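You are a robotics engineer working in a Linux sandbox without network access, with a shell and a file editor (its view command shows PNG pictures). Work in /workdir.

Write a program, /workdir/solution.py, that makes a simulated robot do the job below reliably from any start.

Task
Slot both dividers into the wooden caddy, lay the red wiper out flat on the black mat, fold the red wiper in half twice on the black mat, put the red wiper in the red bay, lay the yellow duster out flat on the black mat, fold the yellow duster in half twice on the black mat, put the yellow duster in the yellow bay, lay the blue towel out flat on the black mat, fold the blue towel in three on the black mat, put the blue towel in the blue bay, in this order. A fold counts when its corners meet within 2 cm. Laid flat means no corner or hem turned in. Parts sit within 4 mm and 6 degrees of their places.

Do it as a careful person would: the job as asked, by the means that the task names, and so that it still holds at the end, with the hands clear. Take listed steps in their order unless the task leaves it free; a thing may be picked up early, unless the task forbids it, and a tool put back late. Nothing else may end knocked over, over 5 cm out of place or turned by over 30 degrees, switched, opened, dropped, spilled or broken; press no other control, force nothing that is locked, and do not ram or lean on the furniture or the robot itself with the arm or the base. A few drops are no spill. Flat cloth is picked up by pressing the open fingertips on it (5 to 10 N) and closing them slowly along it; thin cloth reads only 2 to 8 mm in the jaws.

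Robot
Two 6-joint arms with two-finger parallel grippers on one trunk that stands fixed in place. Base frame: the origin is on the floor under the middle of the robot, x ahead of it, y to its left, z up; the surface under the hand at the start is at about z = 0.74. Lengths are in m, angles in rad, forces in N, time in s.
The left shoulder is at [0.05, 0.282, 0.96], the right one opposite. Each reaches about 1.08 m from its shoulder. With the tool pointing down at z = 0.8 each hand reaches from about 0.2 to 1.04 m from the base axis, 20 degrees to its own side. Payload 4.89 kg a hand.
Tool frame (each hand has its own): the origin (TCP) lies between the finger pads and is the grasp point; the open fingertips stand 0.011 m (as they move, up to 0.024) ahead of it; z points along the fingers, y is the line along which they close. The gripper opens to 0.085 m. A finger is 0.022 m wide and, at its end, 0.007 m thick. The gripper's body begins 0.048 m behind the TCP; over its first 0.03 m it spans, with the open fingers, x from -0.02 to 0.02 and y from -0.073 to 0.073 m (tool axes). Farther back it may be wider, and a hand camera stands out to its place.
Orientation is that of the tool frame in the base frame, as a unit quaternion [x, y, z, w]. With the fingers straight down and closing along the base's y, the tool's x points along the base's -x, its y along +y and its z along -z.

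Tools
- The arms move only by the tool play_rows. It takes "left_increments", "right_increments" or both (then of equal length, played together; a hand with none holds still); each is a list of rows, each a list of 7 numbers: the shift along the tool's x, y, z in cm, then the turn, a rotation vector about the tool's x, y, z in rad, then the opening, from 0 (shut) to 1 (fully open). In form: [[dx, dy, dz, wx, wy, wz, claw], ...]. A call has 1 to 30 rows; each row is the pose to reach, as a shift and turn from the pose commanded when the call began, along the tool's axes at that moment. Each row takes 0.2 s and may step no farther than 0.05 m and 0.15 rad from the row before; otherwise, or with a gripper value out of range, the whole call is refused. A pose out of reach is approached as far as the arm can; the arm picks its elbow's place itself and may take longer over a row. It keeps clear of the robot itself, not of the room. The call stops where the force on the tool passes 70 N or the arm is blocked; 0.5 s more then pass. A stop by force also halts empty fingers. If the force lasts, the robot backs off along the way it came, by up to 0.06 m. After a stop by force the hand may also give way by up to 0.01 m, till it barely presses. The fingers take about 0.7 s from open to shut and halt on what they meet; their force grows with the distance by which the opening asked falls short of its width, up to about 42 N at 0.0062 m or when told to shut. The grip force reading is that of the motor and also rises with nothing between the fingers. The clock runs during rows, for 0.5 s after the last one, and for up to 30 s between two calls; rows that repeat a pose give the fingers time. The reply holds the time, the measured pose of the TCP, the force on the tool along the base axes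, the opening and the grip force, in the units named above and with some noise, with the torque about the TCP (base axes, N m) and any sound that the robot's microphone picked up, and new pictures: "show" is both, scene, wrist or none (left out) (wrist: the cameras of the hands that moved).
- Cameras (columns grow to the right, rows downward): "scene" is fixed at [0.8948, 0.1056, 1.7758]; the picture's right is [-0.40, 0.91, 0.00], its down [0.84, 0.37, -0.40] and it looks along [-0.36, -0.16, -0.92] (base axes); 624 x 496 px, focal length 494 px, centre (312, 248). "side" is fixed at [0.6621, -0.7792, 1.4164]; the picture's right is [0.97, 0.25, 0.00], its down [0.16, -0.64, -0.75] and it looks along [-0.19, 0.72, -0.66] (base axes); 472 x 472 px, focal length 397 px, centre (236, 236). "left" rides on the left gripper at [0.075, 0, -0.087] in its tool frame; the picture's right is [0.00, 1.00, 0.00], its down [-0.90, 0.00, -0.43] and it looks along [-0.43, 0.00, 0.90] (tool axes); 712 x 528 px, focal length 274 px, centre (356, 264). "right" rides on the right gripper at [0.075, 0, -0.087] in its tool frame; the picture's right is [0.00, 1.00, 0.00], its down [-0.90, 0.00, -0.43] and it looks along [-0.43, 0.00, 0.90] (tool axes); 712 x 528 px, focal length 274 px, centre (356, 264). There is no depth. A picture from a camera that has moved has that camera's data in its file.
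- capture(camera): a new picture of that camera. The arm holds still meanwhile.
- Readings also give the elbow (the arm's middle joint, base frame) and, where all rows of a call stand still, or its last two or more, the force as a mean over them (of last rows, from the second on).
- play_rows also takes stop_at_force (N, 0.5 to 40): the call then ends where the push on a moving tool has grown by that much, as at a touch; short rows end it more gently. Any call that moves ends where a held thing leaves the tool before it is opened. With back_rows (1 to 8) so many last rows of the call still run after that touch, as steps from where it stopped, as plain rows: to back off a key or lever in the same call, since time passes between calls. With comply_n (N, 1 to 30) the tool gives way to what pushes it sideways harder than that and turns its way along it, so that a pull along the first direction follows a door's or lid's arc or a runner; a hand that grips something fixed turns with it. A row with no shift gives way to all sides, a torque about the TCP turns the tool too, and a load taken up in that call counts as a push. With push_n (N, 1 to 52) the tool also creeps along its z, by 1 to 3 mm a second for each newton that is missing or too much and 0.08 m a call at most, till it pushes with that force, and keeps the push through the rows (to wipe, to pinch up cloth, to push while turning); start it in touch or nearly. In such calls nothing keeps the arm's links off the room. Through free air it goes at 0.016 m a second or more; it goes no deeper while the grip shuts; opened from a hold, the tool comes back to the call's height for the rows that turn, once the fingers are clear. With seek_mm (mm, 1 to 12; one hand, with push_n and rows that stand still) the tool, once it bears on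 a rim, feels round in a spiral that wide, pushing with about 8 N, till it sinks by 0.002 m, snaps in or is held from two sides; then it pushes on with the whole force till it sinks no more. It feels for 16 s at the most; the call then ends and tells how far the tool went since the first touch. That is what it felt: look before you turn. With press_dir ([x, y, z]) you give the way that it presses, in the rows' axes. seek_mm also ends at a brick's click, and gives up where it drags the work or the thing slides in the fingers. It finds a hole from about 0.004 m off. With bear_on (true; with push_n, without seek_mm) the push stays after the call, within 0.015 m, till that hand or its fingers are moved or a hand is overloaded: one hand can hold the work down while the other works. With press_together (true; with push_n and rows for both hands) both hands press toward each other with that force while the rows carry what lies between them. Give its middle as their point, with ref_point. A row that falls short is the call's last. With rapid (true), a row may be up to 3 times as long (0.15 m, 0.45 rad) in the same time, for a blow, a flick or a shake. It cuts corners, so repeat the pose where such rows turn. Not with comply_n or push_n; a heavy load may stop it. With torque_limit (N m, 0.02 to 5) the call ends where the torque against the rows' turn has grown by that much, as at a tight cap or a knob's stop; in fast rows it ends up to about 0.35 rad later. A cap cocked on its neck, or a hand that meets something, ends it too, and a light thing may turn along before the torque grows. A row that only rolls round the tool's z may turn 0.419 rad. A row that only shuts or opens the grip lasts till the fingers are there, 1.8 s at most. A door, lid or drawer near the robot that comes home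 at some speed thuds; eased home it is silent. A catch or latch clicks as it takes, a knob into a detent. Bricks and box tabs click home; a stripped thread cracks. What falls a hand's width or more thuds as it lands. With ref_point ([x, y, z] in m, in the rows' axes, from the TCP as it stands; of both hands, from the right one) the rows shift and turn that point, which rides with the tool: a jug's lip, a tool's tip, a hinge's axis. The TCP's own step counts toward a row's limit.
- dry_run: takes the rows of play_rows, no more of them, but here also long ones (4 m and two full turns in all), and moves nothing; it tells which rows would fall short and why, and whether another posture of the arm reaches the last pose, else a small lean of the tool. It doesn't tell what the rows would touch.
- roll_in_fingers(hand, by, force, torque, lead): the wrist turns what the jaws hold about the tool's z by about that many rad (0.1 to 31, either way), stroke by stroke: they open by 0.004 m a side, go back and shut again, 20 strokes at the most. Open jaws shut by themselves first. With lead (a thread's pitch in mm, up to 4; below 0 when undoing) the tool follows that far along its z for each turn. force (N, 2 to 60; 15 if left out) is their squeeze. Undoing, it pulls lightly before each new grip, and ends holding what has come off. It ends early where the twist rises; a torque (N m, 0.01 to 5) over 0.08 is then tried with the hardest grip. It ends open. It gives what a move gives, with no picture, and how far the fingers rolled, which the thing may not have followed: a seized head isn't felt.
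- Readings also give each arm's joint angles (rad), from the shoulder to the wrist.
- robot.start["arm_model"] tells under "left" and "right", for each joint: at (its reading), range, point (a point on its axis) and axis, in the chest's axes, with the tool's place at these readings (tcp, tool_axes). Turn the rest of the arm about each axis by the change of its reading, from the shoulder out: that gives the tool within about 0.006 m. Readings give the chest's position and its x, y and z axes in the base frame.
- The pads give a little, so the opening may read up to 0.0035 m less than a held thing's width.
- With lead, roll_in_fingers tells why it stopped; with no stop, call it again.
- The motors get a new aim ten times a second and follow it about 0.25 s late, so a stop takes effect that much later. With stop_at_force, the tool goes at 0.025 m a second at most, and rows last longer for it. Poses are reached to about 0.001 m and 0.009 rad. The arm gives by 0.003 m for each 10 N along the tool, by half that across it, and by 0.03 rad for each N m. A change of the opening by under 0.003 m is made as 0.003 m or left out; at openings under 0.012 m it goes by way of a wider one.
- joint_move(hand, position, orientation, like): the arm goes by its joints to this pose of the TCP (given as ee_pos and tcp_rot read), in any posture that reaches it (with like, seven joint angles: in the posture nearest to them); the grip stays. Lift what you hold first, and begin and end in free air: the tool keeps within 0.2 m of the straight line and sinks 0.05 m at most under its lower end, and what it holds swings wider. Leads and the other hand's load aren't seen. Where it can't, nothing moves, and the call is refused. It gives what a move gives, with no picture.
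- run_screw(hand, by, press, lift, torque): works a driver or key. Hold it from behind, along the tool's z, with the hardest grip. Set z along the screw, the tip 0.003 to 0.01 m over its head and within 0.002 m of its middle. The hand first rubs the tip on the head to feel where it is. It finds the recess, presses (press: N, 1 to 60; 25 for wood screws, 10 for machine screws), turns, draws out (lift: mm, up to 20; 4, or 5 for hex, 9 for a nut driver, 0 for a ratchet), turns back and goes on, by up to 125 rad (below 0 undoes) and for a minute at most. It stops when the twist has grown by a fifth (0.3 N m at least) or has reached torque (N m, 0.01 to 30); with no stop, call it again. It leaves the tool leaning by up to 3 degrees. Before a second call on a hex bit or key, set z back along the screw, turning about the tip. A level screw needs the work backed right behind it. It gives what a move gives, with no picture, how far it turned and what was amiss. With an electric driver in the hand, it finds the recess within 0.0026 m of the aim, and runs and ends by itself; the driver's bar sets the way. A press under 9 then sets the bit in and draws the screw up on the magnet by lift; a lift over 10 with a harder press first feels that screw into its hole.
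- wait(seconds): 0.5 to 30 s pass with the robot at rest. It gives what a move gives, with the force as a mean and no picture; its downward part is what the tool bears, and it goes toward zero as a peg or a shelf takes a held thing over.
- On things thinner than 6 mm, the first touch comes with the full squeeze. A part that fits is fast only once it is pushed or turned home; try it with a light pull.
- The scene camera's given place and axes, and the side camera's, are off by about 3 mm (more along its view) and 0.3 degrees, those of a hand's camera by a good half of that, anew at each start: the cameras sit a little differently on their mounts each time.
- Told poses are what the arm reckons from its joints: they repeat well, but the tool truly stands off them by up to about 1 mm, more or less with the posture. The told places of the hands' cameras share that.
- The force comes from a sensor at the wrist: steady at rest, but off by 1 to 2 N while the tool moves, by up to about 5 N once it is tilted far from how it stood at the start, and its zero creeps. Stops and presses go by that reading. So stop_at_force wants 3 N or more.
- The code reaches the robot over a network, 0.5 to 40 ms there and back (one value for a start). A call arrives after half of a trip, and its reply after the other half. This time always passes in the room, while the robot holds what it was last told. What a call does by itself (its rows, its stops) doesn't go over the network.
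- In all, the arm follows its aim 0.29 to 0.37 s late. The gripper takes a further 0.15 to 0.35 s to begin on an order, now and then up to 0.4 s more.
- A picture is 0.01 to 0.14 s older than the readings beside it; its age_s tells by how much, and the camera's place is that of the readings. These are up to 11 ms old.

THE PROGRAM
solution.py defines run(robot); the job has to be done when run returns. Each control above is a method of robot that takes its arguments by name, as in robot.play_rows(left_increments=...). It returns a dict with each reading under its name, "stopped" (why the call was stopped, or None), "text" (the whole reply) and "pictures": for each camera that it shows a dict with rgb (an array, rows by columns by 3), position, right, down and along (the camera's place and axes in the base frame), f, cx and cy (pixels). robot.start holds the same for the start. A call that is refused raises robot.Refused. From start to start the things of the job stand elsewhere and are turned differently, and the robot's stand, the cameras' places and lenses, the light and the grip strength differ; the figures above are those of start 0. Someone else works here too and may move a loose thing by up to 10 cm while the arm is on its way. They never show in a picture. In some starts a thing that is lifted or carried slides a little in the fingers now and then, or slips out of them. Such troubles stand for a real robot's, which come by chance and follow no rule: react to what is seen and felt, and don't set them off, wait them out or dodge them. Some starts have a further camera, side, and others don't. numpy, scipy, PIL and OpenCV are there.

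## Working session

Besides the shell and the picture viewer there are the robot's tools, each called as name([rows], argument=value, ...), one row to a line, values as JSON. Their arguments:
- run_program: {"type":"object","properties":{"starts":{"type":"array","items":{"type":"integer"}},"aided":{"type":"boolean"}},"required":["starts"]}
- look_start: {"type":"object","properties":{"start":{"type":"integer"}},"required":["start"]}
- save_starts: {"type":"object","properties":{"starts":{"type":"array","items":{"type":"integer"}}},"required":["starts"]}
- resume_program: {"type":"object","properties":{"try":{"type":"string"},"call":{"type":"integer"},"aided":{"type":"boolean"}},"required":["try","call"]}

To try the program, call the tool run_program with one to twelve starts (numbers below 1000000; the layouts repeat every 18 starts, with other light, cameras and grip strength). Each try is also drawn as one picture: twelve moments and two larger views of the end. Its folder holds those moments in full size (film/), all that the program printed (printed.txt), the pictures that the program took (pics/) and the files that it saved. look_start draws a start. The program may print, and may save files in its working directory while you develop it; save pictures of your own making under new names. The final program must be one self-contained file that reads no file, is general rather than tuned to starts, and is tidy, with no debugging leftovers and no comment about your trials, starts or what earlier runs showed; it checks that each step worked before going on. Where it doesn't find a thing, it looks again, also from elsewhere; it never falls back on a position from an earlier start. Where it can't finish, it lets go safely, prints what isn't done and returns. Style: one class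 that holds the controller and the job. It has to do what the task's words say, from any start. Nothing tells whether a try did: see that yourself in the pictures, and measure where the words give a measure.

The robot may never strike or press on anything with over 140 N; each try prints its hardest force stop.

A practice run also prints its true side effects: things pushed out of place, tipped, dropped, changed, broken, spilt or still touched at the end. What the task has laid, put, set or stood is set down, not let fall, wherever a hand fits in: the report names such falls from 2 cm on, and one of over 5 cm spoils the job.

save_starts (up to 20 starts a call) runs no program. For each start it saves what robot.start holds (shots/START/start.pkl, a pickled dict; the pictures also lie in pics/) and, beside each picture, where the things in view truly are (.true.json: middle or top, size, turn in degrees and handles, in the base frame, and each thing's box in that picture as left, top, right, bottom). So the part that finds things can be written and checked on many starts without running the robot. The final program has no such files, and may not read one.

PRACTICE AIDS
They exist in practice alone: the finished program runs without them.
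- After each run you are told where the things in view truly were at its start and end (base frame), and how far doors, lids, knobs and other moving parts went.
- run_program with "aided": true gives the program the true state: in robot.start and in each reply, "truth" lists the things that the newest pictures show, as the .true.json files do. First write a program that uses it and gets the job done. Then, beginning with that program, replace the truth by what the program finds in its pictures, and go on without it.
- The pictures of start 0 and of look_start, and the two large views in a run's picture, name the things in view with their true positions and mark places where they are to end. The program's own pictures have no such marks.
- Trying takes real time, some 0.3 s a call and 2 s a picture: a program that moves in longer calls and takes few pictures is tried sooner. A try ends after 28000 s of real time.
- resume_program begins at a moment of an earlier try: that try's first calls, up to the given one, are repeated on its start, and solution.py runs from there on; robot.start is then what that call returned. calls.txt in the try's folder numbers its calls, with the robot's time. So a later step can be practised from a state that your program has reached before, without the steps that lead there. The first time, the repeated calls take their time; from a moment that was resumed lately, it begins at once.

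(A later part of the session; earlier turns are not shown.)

```bash
cd /workdir && cat src/x43.py src/e43.py src/dbg.py dev/v.sh dev/last.sh
```

```text
class E(Dbg):
    def edge_grip(s,quad,i,side,inset,splay,lean,gap=0.04,give=0.5):
        w=s.unit(quad[3-i]-quad[i]); inw=s.unit(quad[1-i]-quad[i]); head=s.unit(w*np.cos(splay)+inw*np.sin(splay))
        close=s.left_of(head)*np.sign(s.left_of(head)@inw)
        return dict(point=quad[i]+inw*side+w*inset,yaw=s.heading(head),pitch=-lean,give=close*(gap-0.003)*give,out=-close,gap=gap,i=i)
    def tpinch(s,grips,layers=1,force=6):
        for h,g in grips.items(): g['yaw']=s.unwound(h,g['point'],g['yaw'])
        s.stage(grips)
        s.move({h:[s.hold_at(h,g,z-s.retreat(g['gap'])*np.cos(g['pitch']),g['gap']) for z in (0.07,0.015,0.002+0.0012*layers)] for h,g in grips.items()})
        try: s.play({h:[(s.pos[h]+s.at(g['give']*f,0),s.rot[h],g['gap']*(1-f)) for f in (0,0,0,0,1,1)] for h,g in grips.items()},push_n=force)
        except RuntimeError: s.tag+='!'
        s.move({h:[s.pos[h]+UP*0.02] for h in grips},may_slip=True); assert all(s.holds(h) for h in grips)
        s.tag+=' o'+'/'.join(f'{s.opening(h)*1000:.1f}' for h in grips)
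    def widths(s,hands,q):
        pics=[s.picture(h) for h in hands]; w=s.unit(q[2]+q[3]-q[0]-q[1]); ends=[]
        grid=np.linspace(q[0],q[1],60)[:,None]+np.arange(0,0.33,0.001)[:,None]*w
        for z,way in ((0.006,-1),(0.002,1)):
            pts=np.dstack([grid,np.full(grid.shape[:2],s.mat[2]+z)])
            m=np.any([s.colour_mask(s.sample(p,pts),s.colour) for p in pics],0)&(grid[...,1]>s.mat[1]-0.184)
            lab=ndimage.label(ndimage.binary_opening(m,np.ones((2,4))))[0]; m=lab==1+np.bincount(lab.ravel())[1:].argmax()
            e=np.where(m,way*np.arange(m.shape[1]),np.nan); e=np.array([np.nanmax(c) if k.any() else np.nan for c,k in zip(e,m)])
            ends.append([way*np.nanpercentile(part,50 if way<0 else 80)/1000 for part in (e[1:18],e[-18:-1])])
        wd=np.subtract(ends[1],ends[0]); s.note('FOLD','W',np.int32(wd*1000),'sl',np.int32((ends[1]-(q[[3,2]]-q[:2])@w)*1000)); return wd
    def turned(s,g,w,ahead,height,angle):
        rot=Rotation.from_rotvec(s.at(s.left_of(w),0)*angle)*s.down(g['yaw'],g['pitch'])
        return s.at(g['point']+g['give']+w*ahead,s.mat[2]+height)-rot.apply(UP*FINGERTIP),rot
    def page(s,g,w,travel,apex,low,angle):
        return [s.turned(g,w,x,z,angle*f) for x,z,f in ((0.008,0.028,0.35),(0.025,0.05,0.7),(0.055,apex-0.012,1),(0.085,apex,1),(travel-0.025,low+0.008,1),(travel,low,1))]
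    def turn_over(s,q,grips,layers,angle,short,apex,force=6,low=0.03):
        w=s.unit(q[2:].mean(0)-q[:2].mean(0)); s.way=-w; L=np.array([s.distance(q[i],q[3-i]) for i in (0,1)])
        s.note('FOLD','Q',np.int32(1000*np.linalg.norm(q-np.roll(q,-1,0),axis=1)),np.int32(1000*np.linalg.norm(q[:2]-q[2:],axis=1)))
        travel={h:(q[3-g['i']]+q[g['i']]-2*(g['point']+g['give']))@w-short for h,g in grips.items()}
        s.tpinch(grips,layers,force); s.move({h:s.page(g,w,travel[h],apex,low,angle) for h,g in grips.items()},step=0.03)
        for n in range(5):
            e=s.widths(list(grips),q)-L/2
            if n==4 or e.mean()<0.003 and (e.max()<0.004 or len(grips)==1): break
            more={h:1.7*np.clip(e.mean()+np.clip(e[g['i']]-e.mean(),-0.004,0.004)*(len(grips)>1),0,0.02) for h,g in grips.items()}
            s.move({h:[s.turned(g,w,travel[h]+more[h]*f,low+z,angle) for f,z in ((-0.5,0.012*n),(0.3,0),(1,0))[2*(n==0):]] for h,g in grips.items()},step=0.02)
            travel={h:travel[h]+more[h] for h in grips}
        s.shot('held',*list(grips)[:1])
        s.move({h:[(None,None,0.05)]*3+[s.pos[h]+s.at(w*0.015,0.04)] for h in grips}); s.part(grips)
    def press_apart(s,points,amount,force=4):
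        line=s.unit(points['left']-points['right']); lean=float(np.clip((0.17+0.1*abs(line[0])-s.distance(*points.values()))*3.5,0,0.45))
        grips={h:dict(point=p,pitch=-lean,yaw=s.unwound(h,p,s.heading(-SIDE[h]*line))) for h,p in points.items()}
        s.stage(grips); s.approach(grips,0.013,2)
        s.play({h:[(s.pos[h]+s.at(SIDE[h]*line*amount*f/2,0),s.rot[h],0.013) for f in (0,0,0,0,0,0.25,0.5,0.75,1,1,0.9)] for h in HANDS},push_n=force); s.part(HANDS)
    def plan_turn(s,q,make,short,apex,most,low=0.03):
        w=s.unit(q[2:].mean(0)-q[:2].mean(0)); best=None
        for order,lean in itertools.product(((0,1),(1,0)),np.arange(0.45 if w[1]>0.5 else 0.6,-0.2,-0.1)):
            grips=make(order,lean); travel={h:(q[3-g['i']]+q[g['i']]-2*(g['point']+g['give']))@w-short+0.025 for h,g in grips.items()}
            ok=lambda P:all(s.reaches(h,*p) and s.wrist(h,*p)[1][2]>0.885 and abs(s.wrap(s.yaw(p[1])-s.easy_yaw(h,p[0])))<2.7 for h,p in P.items()) and (len(P)<2 or s.clearance(P)>0.004)
            if not ok({h:s.turned(g,w,0,0.006,0) for h,g in grips.items()}) or not all(s.reaches(h,*s.hold_at(h,dict(g,yaw=s.unwound(h,g['point'],g['yaw'])),0)) for h,g in grips.items()): continue
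            for angle in np.arange(min(most,lean+(0.9 if w[1]<-0.5 else 1.15)),0.7,-0.1):
                P={h:s.page(g,w,travel[h],apex,low,angle) for h,g in grips.items()}
                if all(ok({h:P[h][k] for h in P}) for k in (5,3,1)):
                    if best is None or angle>best[0]+0.01: best=angle,lean,grips
                    break
        return best
    def fold1(s,q,faces=(np.pi,np.pi/2,0,-np.pi/2),side=0.04,splay=0.3):
        plans=[(p,k) for a in faces for k in [s.facing(q,a)] for p in [s.plan_turn(k,lambda order,lean:{h:s.edge_grip(k,i,0.029,0.014 if lean>0.08 else 0.003,0,lean) for h,i in zip(HANDS,order)},0.06,0.09,1.4)] if p]
        (angle,lean,grips),q=max(plans,key=lambda p:round(p[0][0],2)); w=s.unit(q[2:].mean(0)-q[:2].mean(0)); s.note('FOLD',f'w{np.degrees(s.heading(w)):.0f} a{angle:.2f} l{lean:.2f}')
        s.turn_over(q,grips,1,angle,0.07,0.09); k=s.facing(s.see('f1'),s.heading(w))
        s.press_apart({h:k[i]+s.unit(k[1-i]-k[i])*0.02-w*0.018 for h,g in grips.items() for i in [1-g['i']]},0.036); return s.see('str'),w
    def fold2(s,q,w,two):
        make=lambda k:(lambda order,lean:{h:s.edge_grip(k,i,0.021,0.025,0.9,lean,0.04,0.35) for h,i in zip(HANDS,order)}) if two else (lambda order,lean:{HANDS[order[0]]:s.edge_grip(k,int((k[1]-k[0])@w>0),0.056,0.016,0,lean,0.044,-0.25)})
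        plans=[(p,k) for a in (1,-1) for k in [s.facing(q,s.heading(w)+a*np.pi/2)] for p in [s.plan_turn(k,make(k),0.04,0.1,1.35 if two else 1.5)] if p]
        (angle,lean,grips),q=max(plans,key=lambda p:round(p[0][0],2)); s.note('FOLD',f'a{angle:.2f} l{lean:.2f}')
        s.turn_over(q,grips,2,angle,0.06,0.1,9); return s.see('f2')
    def stage(s,grips):
        R={h:s.hold_at(h,grips[h],0.12) if h in grips else s.aside(h) for h in HANDS}
        if len(grips)==2 and abs(s.unit(R['left'][0]-R['right'][0])[0])>0.5: s.move({'left':[R['left']]},**BRISK); s.move({'right':[(R['right'][0]-[0,0.1,0],R['right'][1])]},**BRISK)
        s.move({h:[R[h]] for h in HANDS},**BRISK)
    def part(s,hands):
        s.rise(hands,0.12)
        if len(hands)==2: s.move({h:[s.pos[h]+[0,SIDE[h]*0.06,0.05]] for h in HANDS}); s.move({'right':[s.aside('right')]},**BRISK)
def run(robot):
    r,s=resumed(robot,E)
    try:
        q,w=s.fold1(s.fit_quad(s.look_at_cloth(s.colour)),F); T=np.array(r.T[NAMES[s.colour]]['own_corners']); D=np.sort(np.linalg.norm(T[:,None]-T,axis=2),axis=1)
        if D[:,1].max()<0.035: s.fold2(q,w,V)
    except Exception: r.log(traceback.format_exc())

import pickle, time, traceback
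NAMES={'red':'red wiper','yellow':'yellow duster','blue':'blue towel'}
class Rec:
    def __init__(s, r):
        s.r=r; s.start=r.start; s.Refused=r.Refused; s.f=open('log.txt','w'); s.n=0; s.T={}; s.take(r.start); s.clock=r.start.get('clock',0)
    def take(s,rep):
        for x in rep.get('truth') or []: s.T[x['name']]=x
    def log(s,*a):
        print(*a,file=s.f,flush=True)
    def __getattr__(s,name):
        def call(**kw):
            try: rep=getattr(s.r,name)(**kw)
            except Exception as e:
                s.log('REFUSED',name,e); raise
            s.n+=1; s.take(rep); s.clock=rep.get('clock',s.clock)
            o={k:v for k,v in kw.items() if 'incre' not in k}
            line=f"#{s.n} {s.clock:.1f} {name if name!='play_rows' else ''}{o if o else ''}"
            for h in ('left','right'):
                if (h+'_increments' in kw or name=='wait' or kw.get('hand')==h) and h+'_ee_pos' in rep:
                    line+=f" | {h[0].upper()} {rep[h+'_ee_pos']} F{rep[h+'_wrist_force']} o{rep[h+'_opening']*1000:.1f}".replace(', ',',')
            if rep.get('stopped'): line+=' STOP '+str(rep['stopped'])[:110]
            extra=[l for l in rep.get('text','').split('\n') if not l.startswith(('clock','left_','right_','chest','left joints','right joints','stopped in','stops so far'))]
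            if extra and name!='capture': line+=' TXT '+' / '.join(extra)[:300]
            s.log(line)
            for c,p in (rep.get('pictures') or {}).items():
                q=dict(p); q['rgb']=cv2.imencode('.png',p['rgb'])[1]
                pickle.dump({'pic':q,'truth':rep.get('truth')},open(f'c{s.n:03d}_{c}.pkl','wb'))
            return rep
        return call
class Dbg(CaddyJob):
    tag=''
    def note(s,*a):
        s.robot.log('  *',*[np.round(x,4).tolist() if isinstance(x,(np.ndarray,float)) else x for x in a])
    def px(s,p): return tuple(int(round(x)) for x in ((np.array(p[:2])-s.view[1])*1000)[::-1])
    def draw(s,c,colour):
        im=np.ascontiguousarray(s.view[0][...,::-1]*255).astype(np.uint8); t=s.robot.T.get(NAMES[colour]); tag=s.tag; s.tag=''
        if c is not None:
            for p in c[::3]: cv2.circle(im,s.px(p),0,(255,255,255))
            for k in s.corners(c):
                if k['doubt']<4: cv2.putText(im,f"{k['doubt']:.1f}",s.px(k['point']-s.unit(sum(k['sides']))*0.02-[0,0.015]),0,0.6,(0,255,0),2,cv2.LINE_AA)
            tag+=f' A{s.area(c)*1e4:.0f}'
        if t:
            for i,p in enumerate(t['own_corners']):
                cv2.circle(im,s.px(p),3,(255,255,0),-1); cv2.putText(im,str(i),s.px(p),0,0.6,(255,255,0),2,cv2.LINE_AA)
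            tag+=f" {t['lies_open']*100:.0f}%"
            s.note('truth',colour,t['lies_open'],t['top_z'],t['own_corners'])
        s.note('SEE',colour,tag)
        cv2.putText(im,f"{s.robot.n}{tag}",(5,40),0,0.65,(0,255,255),2,cv2.LINE_AA)
        s.im=im; s.imname=f'v{s.robot.n:03d}.jpg'; cv2.imwrite(s.imname,im)
    def mark(s,text,grips):
        for g in grips:
            for w in(1,-1):
                f=g['point']+w*0.024*g['out']; n=s.left_of(g['out'])*0.011; cv2.line(s.im,s.px(f-n),s.px(f+n),(255,0,255),4)
        cv2.putText(s.im,text,(115,540),0,1.2,(255,0,255),3); cv2.imwrite(s.imname,s.im); s.note('ACT',text)
    def hung(s,view,pic,colour,top,across,found):
        s.colour=colour
        im=np.ascontiguousarray(view.transpose(1,0,2)[::-1,::-1,::-1]*255).astype(np.uint8); P=lambda q:(int(round(210-q[0]*1000)),int(round(-q[1]*1000)))
        for c in found[:1]:
            for q in c[::4]: cv2.circle(im,P(q),0,(0,0,0))
        t=s.robot.T.get(NAMES[colour]); u=s.unit((top-pic['position'])[:2])
        for i,p in enumerate(t['own_corners'] if t else []):
            d=np.array(p)-pic['position']; q=pic['position']+d*((top-pic['position'])[:2]@u)/(d[:2]@u)-top
            c=(255,255,0) if (np.array(p)-top)[:2]@u<0 else (255,0,255); cv2.circle(im,P((q@across,q[2])),2,c,-1); cv2.putText(im,str(i),P((q@across,q[2])),0,0.5,c,1,cv2.LINE_AA)
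        if t: s.note('HANG',top,s.yaw(s.rot['left']),s.yaw(s.rot['right']),t['own_corners'])
        if s.tag: s.note('SEE',colour,s.tag)
        im=im[90:400,105:315].copy(); cv2.putText(im,f'{s.robot.n}{s.tag}',(2,14),0,0.5,(0,255,0),1,cv2.LINE_AA); s.tag=''
        s.imname=f'h{s.robot.n:03d}.jpg'; cv2.imwrite(s.imname,im)
    def aimed(s,hand,p,target):
        if 'seen' in target:
            f,q=target['seen']; im=cv2.imread(f); cv2.circle(im,(int(105-q[0]*1000),int(-90-q[1]*1000)),10,(0,200,0),2); cv2.imwrite(f,im)
        s.note('ACT',('Sh' if 'seen' in target else 'Lo')+f"{np.linalg.norm(target['point'])*1000:.0f}")
        if not s.robot.T: return
        pic=s.picture(hand); T=np.array(s.robot.T[NAMES[s.colour]]['own_corners']); i=np.linalg.norm(T-p,axis=1).argmin()
        s.note('RES',i,np.round(s.spin(-s.yaw(s.rot[hand])).apply(T[i]-p)*1000).astype(int))
        im=pic['rgb'][...,::-1].copy(); cv2.circle(im,tuple(s.project(pic,p).astype(int).tolist()),6,(0,255,0),2)
        for q in T: cv2.circle(im,tuple(np.clip(s.project(pic,q),-99,999).astype(int).tolist()),3,(255,255,0),-1)
        cv2.imwrite(f'h{s.robot.n:03d}.jpg',im[::-1,::-1][60:460,206:506])
    way=np.array([-1.,0])
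    def offs(s):
        t=s.robot.T[NAMES[s.colour]]; T=np.array(t['own_corners']); D=np.linalg.norm(T[:,None]-T[None],axis=2)*1000; air=t['top_z']>0.84
        Q=np.c_[-T[:,2] if air else T[:,:2]@-s.way,T[:,:2]@s.left_of(-s.way)]*1000; f=lambda v:'%d,%d'%tuple(np.round(v))
        if s.colour=='blue' or D.max()<150: txt=' '.join(f(q-Q.mean(0)) for q in Q)+('' if s.colour=='blue' or air else f' ={D.max():.0f}')
        else: txt=' '.join(f'{i}{j}:'+f(Q[i]-Q[j]) for i,j in (((0,1),(3,2)) if D[0,1]<D[0,3] else ((0,3),(1,2))))
        return txt+('' if air else f" h{(t['top_z']-0.744)*1000:.0f}")
    def spy(s,tag,way=None):
        if way is not None: s.way=way
        if not s.robot.T: return
        for cam in ('left','right','scene'):
            s.robot.T.pop(NAMES[s.colour],0); s.picture(cam)
            if NAMES[s.colour] in s.robot.T: return s.note('FOLD',tag,s.offs())
    def see(s,tag,where=None,hand='left'):
        s.picture('scene'); w=np.array(s.robot.T[NAMES[s.colour]]['centre']) if where is None else where
        s.move({hand:[(s.at(w[:2]+[0.05,0],TABLE+0.18),s.down(0,0.15),JAW)]*3,OTHER[hand]:[s.aside(OTHER[hand])]},**BRISK)
        pic=s.picture(hand); c=s.at(w,s.mat[2]+0.003); im=np.ascontiguousarray(s.top_view(pic,c,0.165,0.0005)[...,::-1]*255).astype(np.uint8)
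        for i,p in enumerate(s.robot.T[NAMES[s.colour]]['own_corners']):
            q=tuple(int(x) for x in ((p[:2]-c[:2]+0.165)*2000)[::-1]); cv2.circle(im,q,3,(255,255,0),-1)
        s.note('FOLD',tag+s.tag,s.offs()); s.tag=''; cv2.putText(im,s.offs(),(5,650),0,1,(0,255,255),2,cv2.LINE_AA); cv2.imwrite(f'f{s.robot.n:03d}.jpg',im)
        if where is None: return s.fit_quad(s.cloth_outline(pic,s.colour,w))
    def snap(s):
        if not s.robot.T: return
        pic=s.picture('scene'); u,v=s.project(pic,(s.pos['left']+s.pos['right'])/2-UP*0.1).astype(int)
        cv2.imwrite(f'h{s.robot.n:03d}.jpg',cv2.getRectSubPix(pic['rgb'][...,::-1].copy(),(260,260),(int(u),int(v))))
STARTS=[[0.5426, 0.2492, 1.0047], [0.5435, 0.1382, 1.0821], [0.6012, 0.3192, 1.0434], [0.5409, 0.1473, 1.0404], [0.5166, 0.2174, 1.0913], [0.6286, 0.2641, 1.0818], [0.6659, 0.305, 1.0062], [0.5519, 0.0977, 1.0902], [0.6188, 0.2939, 1.0737], [0.5923, 0.3202, 1.0646], [0.6824, 0.3433, 1.0726], [0.5719, 0.2745, 1.0612], [0.5277, 0.1916, 1.0394], [0.5976, 0.3557, 0.9914], [0.5326, 0.1744, 1.0662], [0.5139, 0.2244, 1.0403], [0.658, 0.2508, 1.086], [0.598, 0.4542, 1.0277]]
def startno(robot): return int(np.argmin(np.linalg.norm(np.array(STARTS)-robot.start['left_ee_pos'],axis=1)))
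def resumed(robot,E):
    r=Rec(robot); s=E(r); s.picture('left'); s.picture('scene'); s.mat=np.array(r.T['black mat']['top']); s.caddy=np.r_[r.T['wooden caddy']['centre'][:2],0]
    s.colour=min((c for c in NAMES if NAMES[c] in r.T),key=lambda c:s.distance(r.T[NAMES[c]]['centre'],s.mat)); return r,s
def shot(s,tag,*cams):
    for cam in cams:
        pic=s.picture(cam); im=pic['rgb'][...,::-1].copy()
        if cam in HANDS: im=im[40:440,156:556].copy()
        else:
            u,v=s.project(pic,np.array(s.robot.T[NAMES[s.colour]]['centre'])); im=cv2.resize(cv2.getRectSubPix(im,(160,160),(float(u),float(v))),(400,400),interpolation=cv2.INTER_CUBIC)
        cv2.putText(im,tag+s.tag+' '+s.offs(),(3,390),0,0.5,(0,255,0),1,cv2.LINE_AA); cv2.imwrite(f'f{s.robot.n:03d}.jpg',im)
    s.note('FOLD',tag+s.tag,s.offs()); s.tag=''
Dbg.shot=shot
cd /workdir; python3 src/build.py $1; shift; for a in "$@"; do echo "$a" >> solution.py; done
cd /workdir; date +%T; R=$(ls runs | grep '^[0-9]' | cut -c1-3 | sort -u | tail -$1); for n in $R; do echo $n $(python3 dev/folds.py $n) $(python3 dev/sum.py $n); done
python3 - "$2" "$3" $R <<'P'
import sys,glob
sys.path.insert(0,'/workdir/dev')
from mont import mont
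mont([f for n in sys.argv[3:] for f in sorted(glob.glob(f'/workdir/runs/{n}*/f[0-9]*.jpg'))],'/workdir/dev/m.png',int(sys.argv[1]),int(sys.argv[2]),int(sys.argv[2]))
P
```

```bash
cd /workdir && cat src/p2.py src/p4.py
```

```text
    # ------------------------------------------------------------------ finding the mat, the caddy and the dividers
    # Where a thing lies is given as (x, y, yaw).

    def placed(self, pose, local):
        return pose[:2] + np.asarray(local)[..., :2] @ self.spin(pose[2]).as_matrix()[:2, :2].T

    def local(self, pose, points):
        return (np.asarray(points)[..., :2] - pose[:2]) @ self.spin(pose[2]).as_matrix()[:2, :2]

    @staticmethod
    def box_corners(box):
        return np.array(box[:2]) + np.array([[-1, -1], [1, -1], [1, 1], [-1, 1]]) * box[2:] / 2

    def match_boxes(self, parts, centre, half, cell):
        """The pose at which boxes cover most of their masks, and how much they cover."""
        best = None, -1
        for yaw in np.radians(np.arange(-30, 31, 3)):
            score = 0
            for box, mask in parts:
                cells = self.placed(np.array([0, 0, yaw]), self.box_corners(box))[:, ::-1] / cell + 64
                stencil = cv2.fillConvexPoly(np.zeros((129, 129), np.float32), np.int32(cells * 16), 1, shift=4)
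                score += cv2.filter2D(np.float32(mask), -1, stencil / stencil.sum(), borderType=cv2.BORDER_CONSTANT)
            if score.max() > best[1]:
                best = np.r_[centre[:2] - half + cell * np.argwhere(score > score.max() - 0.005).mean(0), yaw], score.max()
        return best

    def fit_boxes(self, pic, pose, boxes, z, reaches):
        """Refine a pose so that the sides of its boxes lie on the edges in a picture."""
        starts = np.vstack([self.box_corners(box) for box in boxes])
        sides = np.vstack([np.roll(self.box_corners(box), -1, 0) for box in boxes]) - starts
        marks = (starts[:, None] + sides[:, None] * np.linspace(0.08, 0.92, 96)[:, None]).reshape(-1, 2)
        pose, scale, nadir = np.array(pose), 0.0, pic["position"][:2]
        for reach in reaches:
            points = nadir + (1 + scale) * (self.placed(pose, marks) - nadir)
            normals = np.repeat([self.toward(self.heading(side) + pose[2] + np.pi / 2) for side in sides], 96, 0)
            offsets = np.arange(-reach, reach, 0.0001)
            grid = points[:, None] + normals[:, None] * offsets[:, None]
            colours = self.sample(pic, np.dstack([grid, np.full(grid.shape[:2], z)])).reshape(-1, 8, len(offsets), 3)
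            slopes = ndimage.gaussian_filter1d(colours.mean(1), 6, axis=1, order=1, mode="nearest")
            misses = offsets[np.linalg.norm(slopes, axis=2).argmax(1)]
            points, normals = points.reshape(-1, 8, 2).mean(1), normals[::8]
            terms = np.c_[normals, np.sum(self.left_of((points - pose[:2]).T).T * normals, 1),
                          np.sum((points - nadir) * normals, 1)]
            change = np.zeros(4)
            for spread in np.geomspace(reach, 0.0005, 6):
                weights = 1 / (1 + ((misses - terms @ change) / spread) ** 2)
                change = np.linalg.lstsq(terms * weights[:, None], misses * weights, rcond=None)[0]
            pose, scale = pose + change[:3], scale + change[3]
        return pose

    def mat_in(self, pic):
        centre = self.at(pic["position"], TABLE + MAT_THICKNESS)
        _, saturation, value = self.balanced(self.top_view(pic, centre, 0.6, 0.004))
        light = np.percentile(value[(saturation < 0.25) & (value > 0)], 80)
        dark = (saturation < 0.25) & (value < 0.66 * light) & (value > 0)
        box = (0, 0, MAT_SIZE, MAT_SIZE)
        pose, score = self.match_boxes([(box, 4.0 * dark), ((0, 0, 0.37, 0.37), -3.77 * dark)], centre, 0.6, 0.004)
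        self.score = score  #D
        return self.fit_boxes(pic, pose, [box], centre[2], (0.012, 0.005)) if score > 0.75 else None

    def caddy_in(self, pic):
        centre = self.at(pic["position"], FLOOR)
        view = self.top_view(pic, centre, 0.6, 0.004)
        pose, score = self.match_boxes([(box, self.colour_mask(view, colour, 0.33) / 3) for colour, box in PATCHES.items()],
                                       centre, 0.6, 0.004)
        self.score = score  #D
        return self.fit_boxes(pic, pose, PATCHES.values(), FLOOR, (0.009, 0.004, 0.003)) if score > 0.65 else None

    def look_from(self, hand, point, z, yaw=0.0):
        self.move({hand: [self.at(self.pos[hand], max(self.pos[hand][2], TABLE + 0.12)),
                          *[(self.at(point, z), self.down(yaw), JAW)] * 3]}, **BRISK)
        return self.picture(hand)

    def search(self, hand, finder, around, name):
        """Look for a thing from over a place and from round about it, and once more from right over the thing."""
        for shift in ((0, 0), (0.12, 0), (0, 0.12 * SIDE[hand]), (0, -0.12 * SIDE[hand]), (-0.08, 0)):
            pose = finder(self.look_from(hand, around[:2] + np.array(shift), TABLE + 0.33))
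            if pose is not None and self.distance(pose, self.pos[hand]) > 0.04:
                pose = finder(self.look_from(hand, pose, TABLE + 0.33))
            if pose is not None:
                return pose
        raise RuntimeError(f"the {name} is not in sight")

    def find_mat(self):
        self.move({"right": [(np.array([0.45, -0.4, TABLE + 0.3]), self.down(), JAW)]}, **BRISK)
        self.mat = self.at(self.search("left", self.mat_in, np.array([0.45, 0.05]), "black mat"), TABLE + MAT_THICKNESS)

    def find_caddy(self):
        self.move({"left": [self.aside("left")]}, **BRISK)
        self.caddy = self.search("right", self.caddy_in, self.aside("right")[0] if self.caddy is None else self.caddy, "caddy")

    def gauge_caddy(self):
        """Measure where the caddy is from opposite views, in which the errors of the camera's mount cancel."""
        told, seen = [], []
        for along, way in ((-0.09, 1), (0.09, 1), (0.09, -1), (-0.09, -1)):
            pic = self.look_from("right", self.placed(self.caddy, (along, 0)), TABLE + 0.23, self.caddy[2] + way * np.pi / 2)
            pose = self.caddy_in(pic)
            if pose is None or self.distance(pose, self.caddy) > 0.012:
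                raise RuntimeError("the caddy has moved")
            self.note('CADDY', pose)  #D
            told.append(pic["position"][:2])
            seen.append(self.local(pose, told[-1]))
        yaw = self.heading([-1, 1, 1, -1] @ np.array(told)) - self.heading([-1, 1, 1, -1] @ np.array(seen))
        self.caddy = np.r_[self.placed(np.r_[np.mean(told, 0), yaw], -np.mean(seen, 0)), yaw]

    def divider_in(self, pic):
        """The pose and length of the longest brown thing outside the caddy, or None."""
        centre = self.at(pic["position"], DIVIDER_TOP)
        hue, saturation, value = self.balanced(self.top_view(pic, centre, 0.36))
        light = np.percentile(value[(saturation < 0.25) & (value > 0)], 80)
        mask = cv2.medianBlur(np.uint8((np.abs(hue - 23) < 14) & (saturation > 0.15) & (value < 0.95 * light)), 5)
        shell = self.placed(self.caddy, self.box_corners(np.add(CADDY, (0, 0, 0.012, 0.012)))) - centre[:2]
        shell = np.vstack([shell * (pic["position"][2] - DIVIDER_TOP) / (pic["position"][2] - z) for z in (TABLE, RIM)])
        cv2.fillConvexPoly(mask, cv2.convexHull(np.int32((shell[:, ::-1] + 0.36) * 1000)), 0)
        self.mask = mask  #D
        found = []
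        for outline in self.outlines(mask, centre, 0.36, least=0.0007):
            points = outline[::2]
            ends = points[list(divmod(np.linalg.norm(points[:, None] - points, axis=2).argmax(), len(points)))]
            length = self.distance(*ends)
            first, last = (outline[np.linalg.norm(outline - end, axis=1) < 0.012].mean(0) for end in ends)
            pose = np.r_[(first + last) / 2, self.heading(last - first), length]
            if 0.14 < length < 0.4 and np.ptp(self.local(pose, outline)[:, 1]) < 0.09 and self.distance(pose, self.caddy) < 0.45:
                found.append(pose)
        return max(found, key=lambda pose: pose[3], default=None)

    def gauge_divider(self, length):
        """Where the divider of this length stands, as the mean of two opposite views that agree."""
        pose = self.search("right", self.divider_in, self.placed(self.caddy, (0.28, 0)), "divider")
        yaw, before = self.easy_yaw("right", pose) + self.wrap(pose[2] + np.pi / 2 - self.easy_yaw("right", pose), np.pi), None
        for _ in range(5):
            view = self.within_twist("right", pose, self.unwound("right", pose, yaw))
            pic = self.look_from("right", pose[:2] + 0.075 * self.toward(view), DIVIDER_TOP + 0.13, view)
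            pose = self.divider_in(pic)
            if pose is None:
                break
            self.note('DIV', pose)  #D
            if abs(pose[3] - length) < 0.04 * length + 0.004:
                pose = self.fit_boxes(pic, pose[:3], [(0, 0, length, 0.006)], DIVIDER_TOP, (0.003, 0.003, 0.0025))
                self.note('DIV', pose)  #D
                if before is not None and self.distance(pose, before) < 0.008:
                    return np.r_[(pose[:2] + before[:2]) / 2, pose[2]]
                before, yaw = pose, yaw + np.pi
        raise RuntimeError("the divider is not to be found standing")

    # ------------------------------------------------------------------ slotting a divider in

    def settle(self, pos, rot):
        """Bring the right hand to a pose as closely as its readings allow."""
        self.move({"right": [(pos, rot)] * 2})
        for _ in range(2):
            now, turned = self.measured("right")
            if self.distance(now, pos) < 0.0005 and (rot * turned.inv()).magnitude() < 0.003:
                break
            self.move({"right": [(self.pos["right"] + pos - now, rot * turned.inv() * self.rot["right"])] * 2})

    def along_line(self, point, heading):
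        """The right hand's easiest turn in which its fingers close across a line."""
        easy = self.easy_yaw("right", point)
        return self.down(easy + self.wrap(heading - easy, np.pi))

    def take_divider(self, length):
        """Lift a divider out of the rest. Return how far its middle lies from the fingers, along the tool's x."""
        pose = self.gauge_divider(length)
        middle, rot = self.at(pose, DIVIDER_TOP - 0.003), self.along_line(pose, pose[2])
        grip = middle + rot.apply([0.028 * (length > 0.3), 0, 0])   # two posts stand beside the long one's middle
        self.go("right", grip + UP * 0.08, rot, 0.026, **BRISK)
        self.settle(grip + UP * 0.035, rot)
        if self.go("right", self.at(self.pos["right"], grip[2]), stop_at_force=4):
            raise RuntimeError("the fingers met the divider")
        self.move({"right": [(None, None, 0.0)] * 2})
        aside = rot.inv().apply(middle - self.measured("right")[0])[0]
        self.go("right", self.pos["right"] + UP * 0.058, step=0.015)
        if not 0.002 < self.opening("right") < 0.008:
            raise RuntimeError("the divider is not in the hand")
        return aside

    def lower_into_slot(self, box, aside):
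        """Feel the held divider down past the rim and the posts; an end that lands on them is moved over."""
        length, middle = max(box[2:]), self.placed(self.caddy, box[:2])
        rot = self.along_line(middle, self.caddy[2] + np.pi / 2 * (box[3] > box[2]))
        along, across, hold = rot.apply([1, 0, 0]), rot.apply([0, 1, 0]), DIVIDER_HEIGHT - 0.003
        self.go("right", self.at(middle, self.pos["right"][2]) - along * aside, rot)
        misses = np.zeros(2, int)
        for _ in range(16):
            ends = 0.001 * ((misses + 1) // 2) * (-1) ** misses
            self.settle(self.at(middle, RIM + hold + 0.005) - along * aside + across * ends.mean(),
                        rot * self.spin((ends[0] - ends[1]) / length))
            force, torque = self.force("right")[2], np.array(self.state["right_torque"])
            for level in (RIM, POSTS):
                met = self.move({"right": [self.at(self.pos["right"], level + hold - 0.0035)] * 2}, step=0.003, stop_at_force=5)
                tipping = (self.state["right_torque"] - torque) @ across / (length / 2)
                tipping *= abs(tipping) > 0.75
                self.note('RES', 'RP'[level < RIM] + '!' * met + f"{self.force('right')[2] - force:.1f}/{tipping:.1f}")  #D
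                if met or tipping or self.force("right")[2] - force > 3:
                    break
            else:
                self.go("right", self.at(self.pos["right"], FLOOR + hold - 0.003), step=0.004, stop_at_force=10)
                if self.measured("right")[0][2] < FLOOR + hold + 0.005:
                    return
            if level == RIM:
                aside += 0.0012 * np.sign(tipping)
            else:
                misses += [tipping >= 0, tipping <= 0]
            self.go("right", self.at(self.pos["right"], RIM + hold + 0.005))
        raise RuntimeError("the divider does not go in")

    def slot_divider(self, name):
        self.lower_into_slot(SLOTS[name], self.take_divider(max(SLOTS[name][2:])))
        self.move({"right": [(None, None, 0.026), self.pos["right"] + UP * 0.06]})

    # ------------------------------------------------------------------ a cloth that hangs from one hand
    # Places on it are reckoned from the holding hand, in axes that turn with that hand.

    @staticmethod
    def peg(holder, z=1.29):
        """Where a hand holds up a cloth for the other one."""
        return np.array([0.6, SIDE[holder] * 0.03, z])

    def level(self, hand):
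        """Fingers nearly level and pointing at the hanging cloth, the camera under them."""
        return self.down(-SIDE[hand] * 1.05, -1.35)

    def side_view(self, colour, holder):
        """The hanging cloth as the other hand sees it, on the upright plane (across, up) through the holding hand."""
        pic, (top, rot) = self.picture(OTHER[holder]), self.measured(holder)
        across = self.at(self.left_of(self.unit((top - pic["position"])[:2])), 0)
        ticks = np.linspace(-0.21, 0.21, 421)
        view = self.sample(pic, top + ticks[:, None, None] * across + (ticks[None, :, None] - 0.21) * UP)
        mask = self.colour_mask(view, colour, 0.2)
        found = [outline for outline in self.outlines(mask, np.array([0, -0.21]), 0.21, least=0.001)
                 if np.abs(outline[outline[:, 1] > -0.16, 0]).min(initial=1) < 0.04]
        self.hung(view, pic, colour, top, across, found)  #D
        if not found:
            raise RuntimeError("the cloth slipped out of the hand")
        inside = cv2.fillPoly(np.zeros((421, 421), np.uint8), [np.int32((found[0] + [0.21, 0.42])[:, ::-1] * 1000 + 0.5)], 1)
        back = self.spin(-self.yaw(rot))
        return dict(outline=found[0], outside=ndimage.distance_transform_edt(inside == 0) / 1000,
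                    eye=back.apply(pic["position"] - top), across=back.apply(across),
                    name=self.imname,  #D
                    )

    def scan(self, colour, holder):
        """Turn the hanging cloth in front of the other hand's camera and return the views."""
        hand, top, views = OTHER[holder], self.peg(holder), []
        rot = self.level(hand)
        yaw = -SIDE[holder] * np.pi / 2
        self.move({holder: [(top, self.down(yaw))] * 2,
                   hand: [(self.at(top - rot.apply(UP * 0.195), 0.985), rot, JAW)]}, beat=SWING, **BRISK)
        top[2] = min(top[2], 0.945 - self.side_view(colour, holder)["outline"][:, 1].min())
        for index in range(1, 7):
            self.move({holder: [(top, self.down(yaw + SIDE[holder] * index * np.pi / 6))] * 2})
            views.append(self.side_view(colour, holder))
        self.views = views  #D
        return views

    @staticmethod
    def misfit(views, points):
        """How far points lie outside of the cloth's outlines, at the worst."""
        worst = 0
        for view in views:
            rays = points - view["eye"]
            seen = view["eye"] - rays * (view["eye"][:2] @ view["eye"][:2] / (rays[:, :2] @ view["eye"][:2]))[:, None]
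            cells = [1000 * (seen @ view["across"] + 0.21), 1000 * (seen[:, 2] + 0.42)]
            worst = np.maximum(worst, ndimage.map_coordinates(view["outside"], cells, order=1, mode="nearest"))
        return worst

    def locate(self, views, view, point):
        """The place in space of a point on the outline of one view."""
        seen = point[0] * view["across"] + point[1] * UP
        places = seen + np.linspace(-0.1, 0.1, 101)[:, None] * self.unit(seen - view["eye"])
        misfit = self.misfit(views, places)
        return places[misfit < misfit.min() + 0.001].mean(0)

    def lowest_tip(self, views):
        """The lowest point of the hanging cloth, with the level direction in which its tip is broadest."""
        tips = [view["outline"][view["outline"][:, 1].argmin()] for view in views]
        widths = [np.ptp(view["outline"][np.linalg.norm(view["outline"] - tip, axis=1) < 0.03, 0])
                  for view, tip in zip(views, tips)]
        point = np.median([self.locate(views, view, tip) for view, tip in zip(views, tips)], axis=0)
        broadest = self.heading(sum(width * self.toward(2 * self.heading(view["across"])) for view, width in zip(views, widths))) / 2
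        return dict(point=point, headings=(broadest, broadest + np.pi), up=0.013, deep=0.02)

    def best_shoulder(self, views, missed):
        """The point on the hanging cloth's lower hem that stands out nearest to a side corner, or None."""
        found = []
        for view in views:
            for corner in self.corners(view["outline"]):
                outward = -self.unit(sum(corner["sides"]))
                point = self.locate(views, view, corner["point"])
                if abs(outward[0]) > 0.3 and outward[1] < 0.3 and 0.175 < np.linalg.norm(point) < 0.3:
                    out = view["across"] * np.sign(outward[0])
                    across = point + UP * 0.01 - out * 0.015 + np.linspace(-0.04, 0.04, 81)[:, None] * np.cross(UP, out)
                    bulk = np.sum(self.misfit(views, across) < 0.002) / 1000
                    cost = (max(np.linalg.norm(point), 0.215) + 0.5 * bulk + 0.0006 * max(corner["angle"], 80)
                            + 4 * self.misfit(views, point[None])[0]
                            + sum(0.05 for place in missed if np.linalg.norm(place - point) < 0.025))
                    found.append(dict(point=point, headings=(self.heading(out),), up=0.01, deep=0.024, cost=cost,
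                                      seen=(view["name"], corner["point"]),  #D
                                      ))
        return min(found, default=None, key=lambda one: one["cost"] - 0.01 * min(3, sum(
            np.linalg.norm(one["point"] - other["point"]) < 0.012 for other in found)))

    def nip(self, holder, target):
        """Take a point of the hanging cloth with the other hand and bring the hands side by side. True if both hold."""
        hand = OTHER[holder]
        rot = self.level(hand)
        ahead = self.at(self.toward(self.yaw(rot)), 0)
        top = self.peg(holder, min(self.peg(holder)[2], 0.96 - target["point"][2]))
        yaw = min((self.unwound(holder, top, self.yaw(rot) + np.pi - heading) for heading in target["headings"]),
                  key=lambda yaw: abs(yaw - self.easy_yaw(holder, top)))
        yaw = self.within_twist(holder, top, yaw)
        place = top + self.spin(yaw).apply(target["point"]) + UP * target["up"] + ahead * (target["deep"] - FINGERTIP)
        self.move({holder: [(top, self.down(yaw))], hand: [(place - ahead * 0.13, rot, 0.046)]}, beat=SWING, **BRISK)
        self.move({hand: [place - ahead * 0.05]})
        self.aimed(hand, top + self.spin(yaw).apply(target["point"]), target)  #D
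        self.move({hand: [place, place, (None, None, 0.0)]}, step=0.025)
        self.tag += f' n{self.opening(hand) * 1000:.1f}'  #D
        if not self.holds(hand):
            self.go(hand, place - ahead * 0.1, gap=0.04)
            return False
        line = top - place
        span = max(np.linalg.norm(line) - 0.03, 0.17)
        routes = {holder: [], hand: []}
        for f in (1 / 3, 2 / 3, 1):
            middle = (1 - f) * (place + line / 2) + f * np.array([0.6, 0, 1.1])
            half = self.unit((1 - f) * self.unit(line) + f * np.array([0, SIDE[holder], 0])) * span / 2
            turn = f * (SIDE[holder] * np.pi / 2 - self.yaw(rot))
            routes[holder].append((middle + half, self.down(self.within_twist(holder, middle + half, yaw + turn))))
            routes[hand].append((middle - half, self.down(self.yaw(rot) + turn, -1.35 * (1 - f ** 2))))
        self.move(routes)
        self.tauten(0.1)
        return all(self.holds(hand) for hand in HANDS)
```

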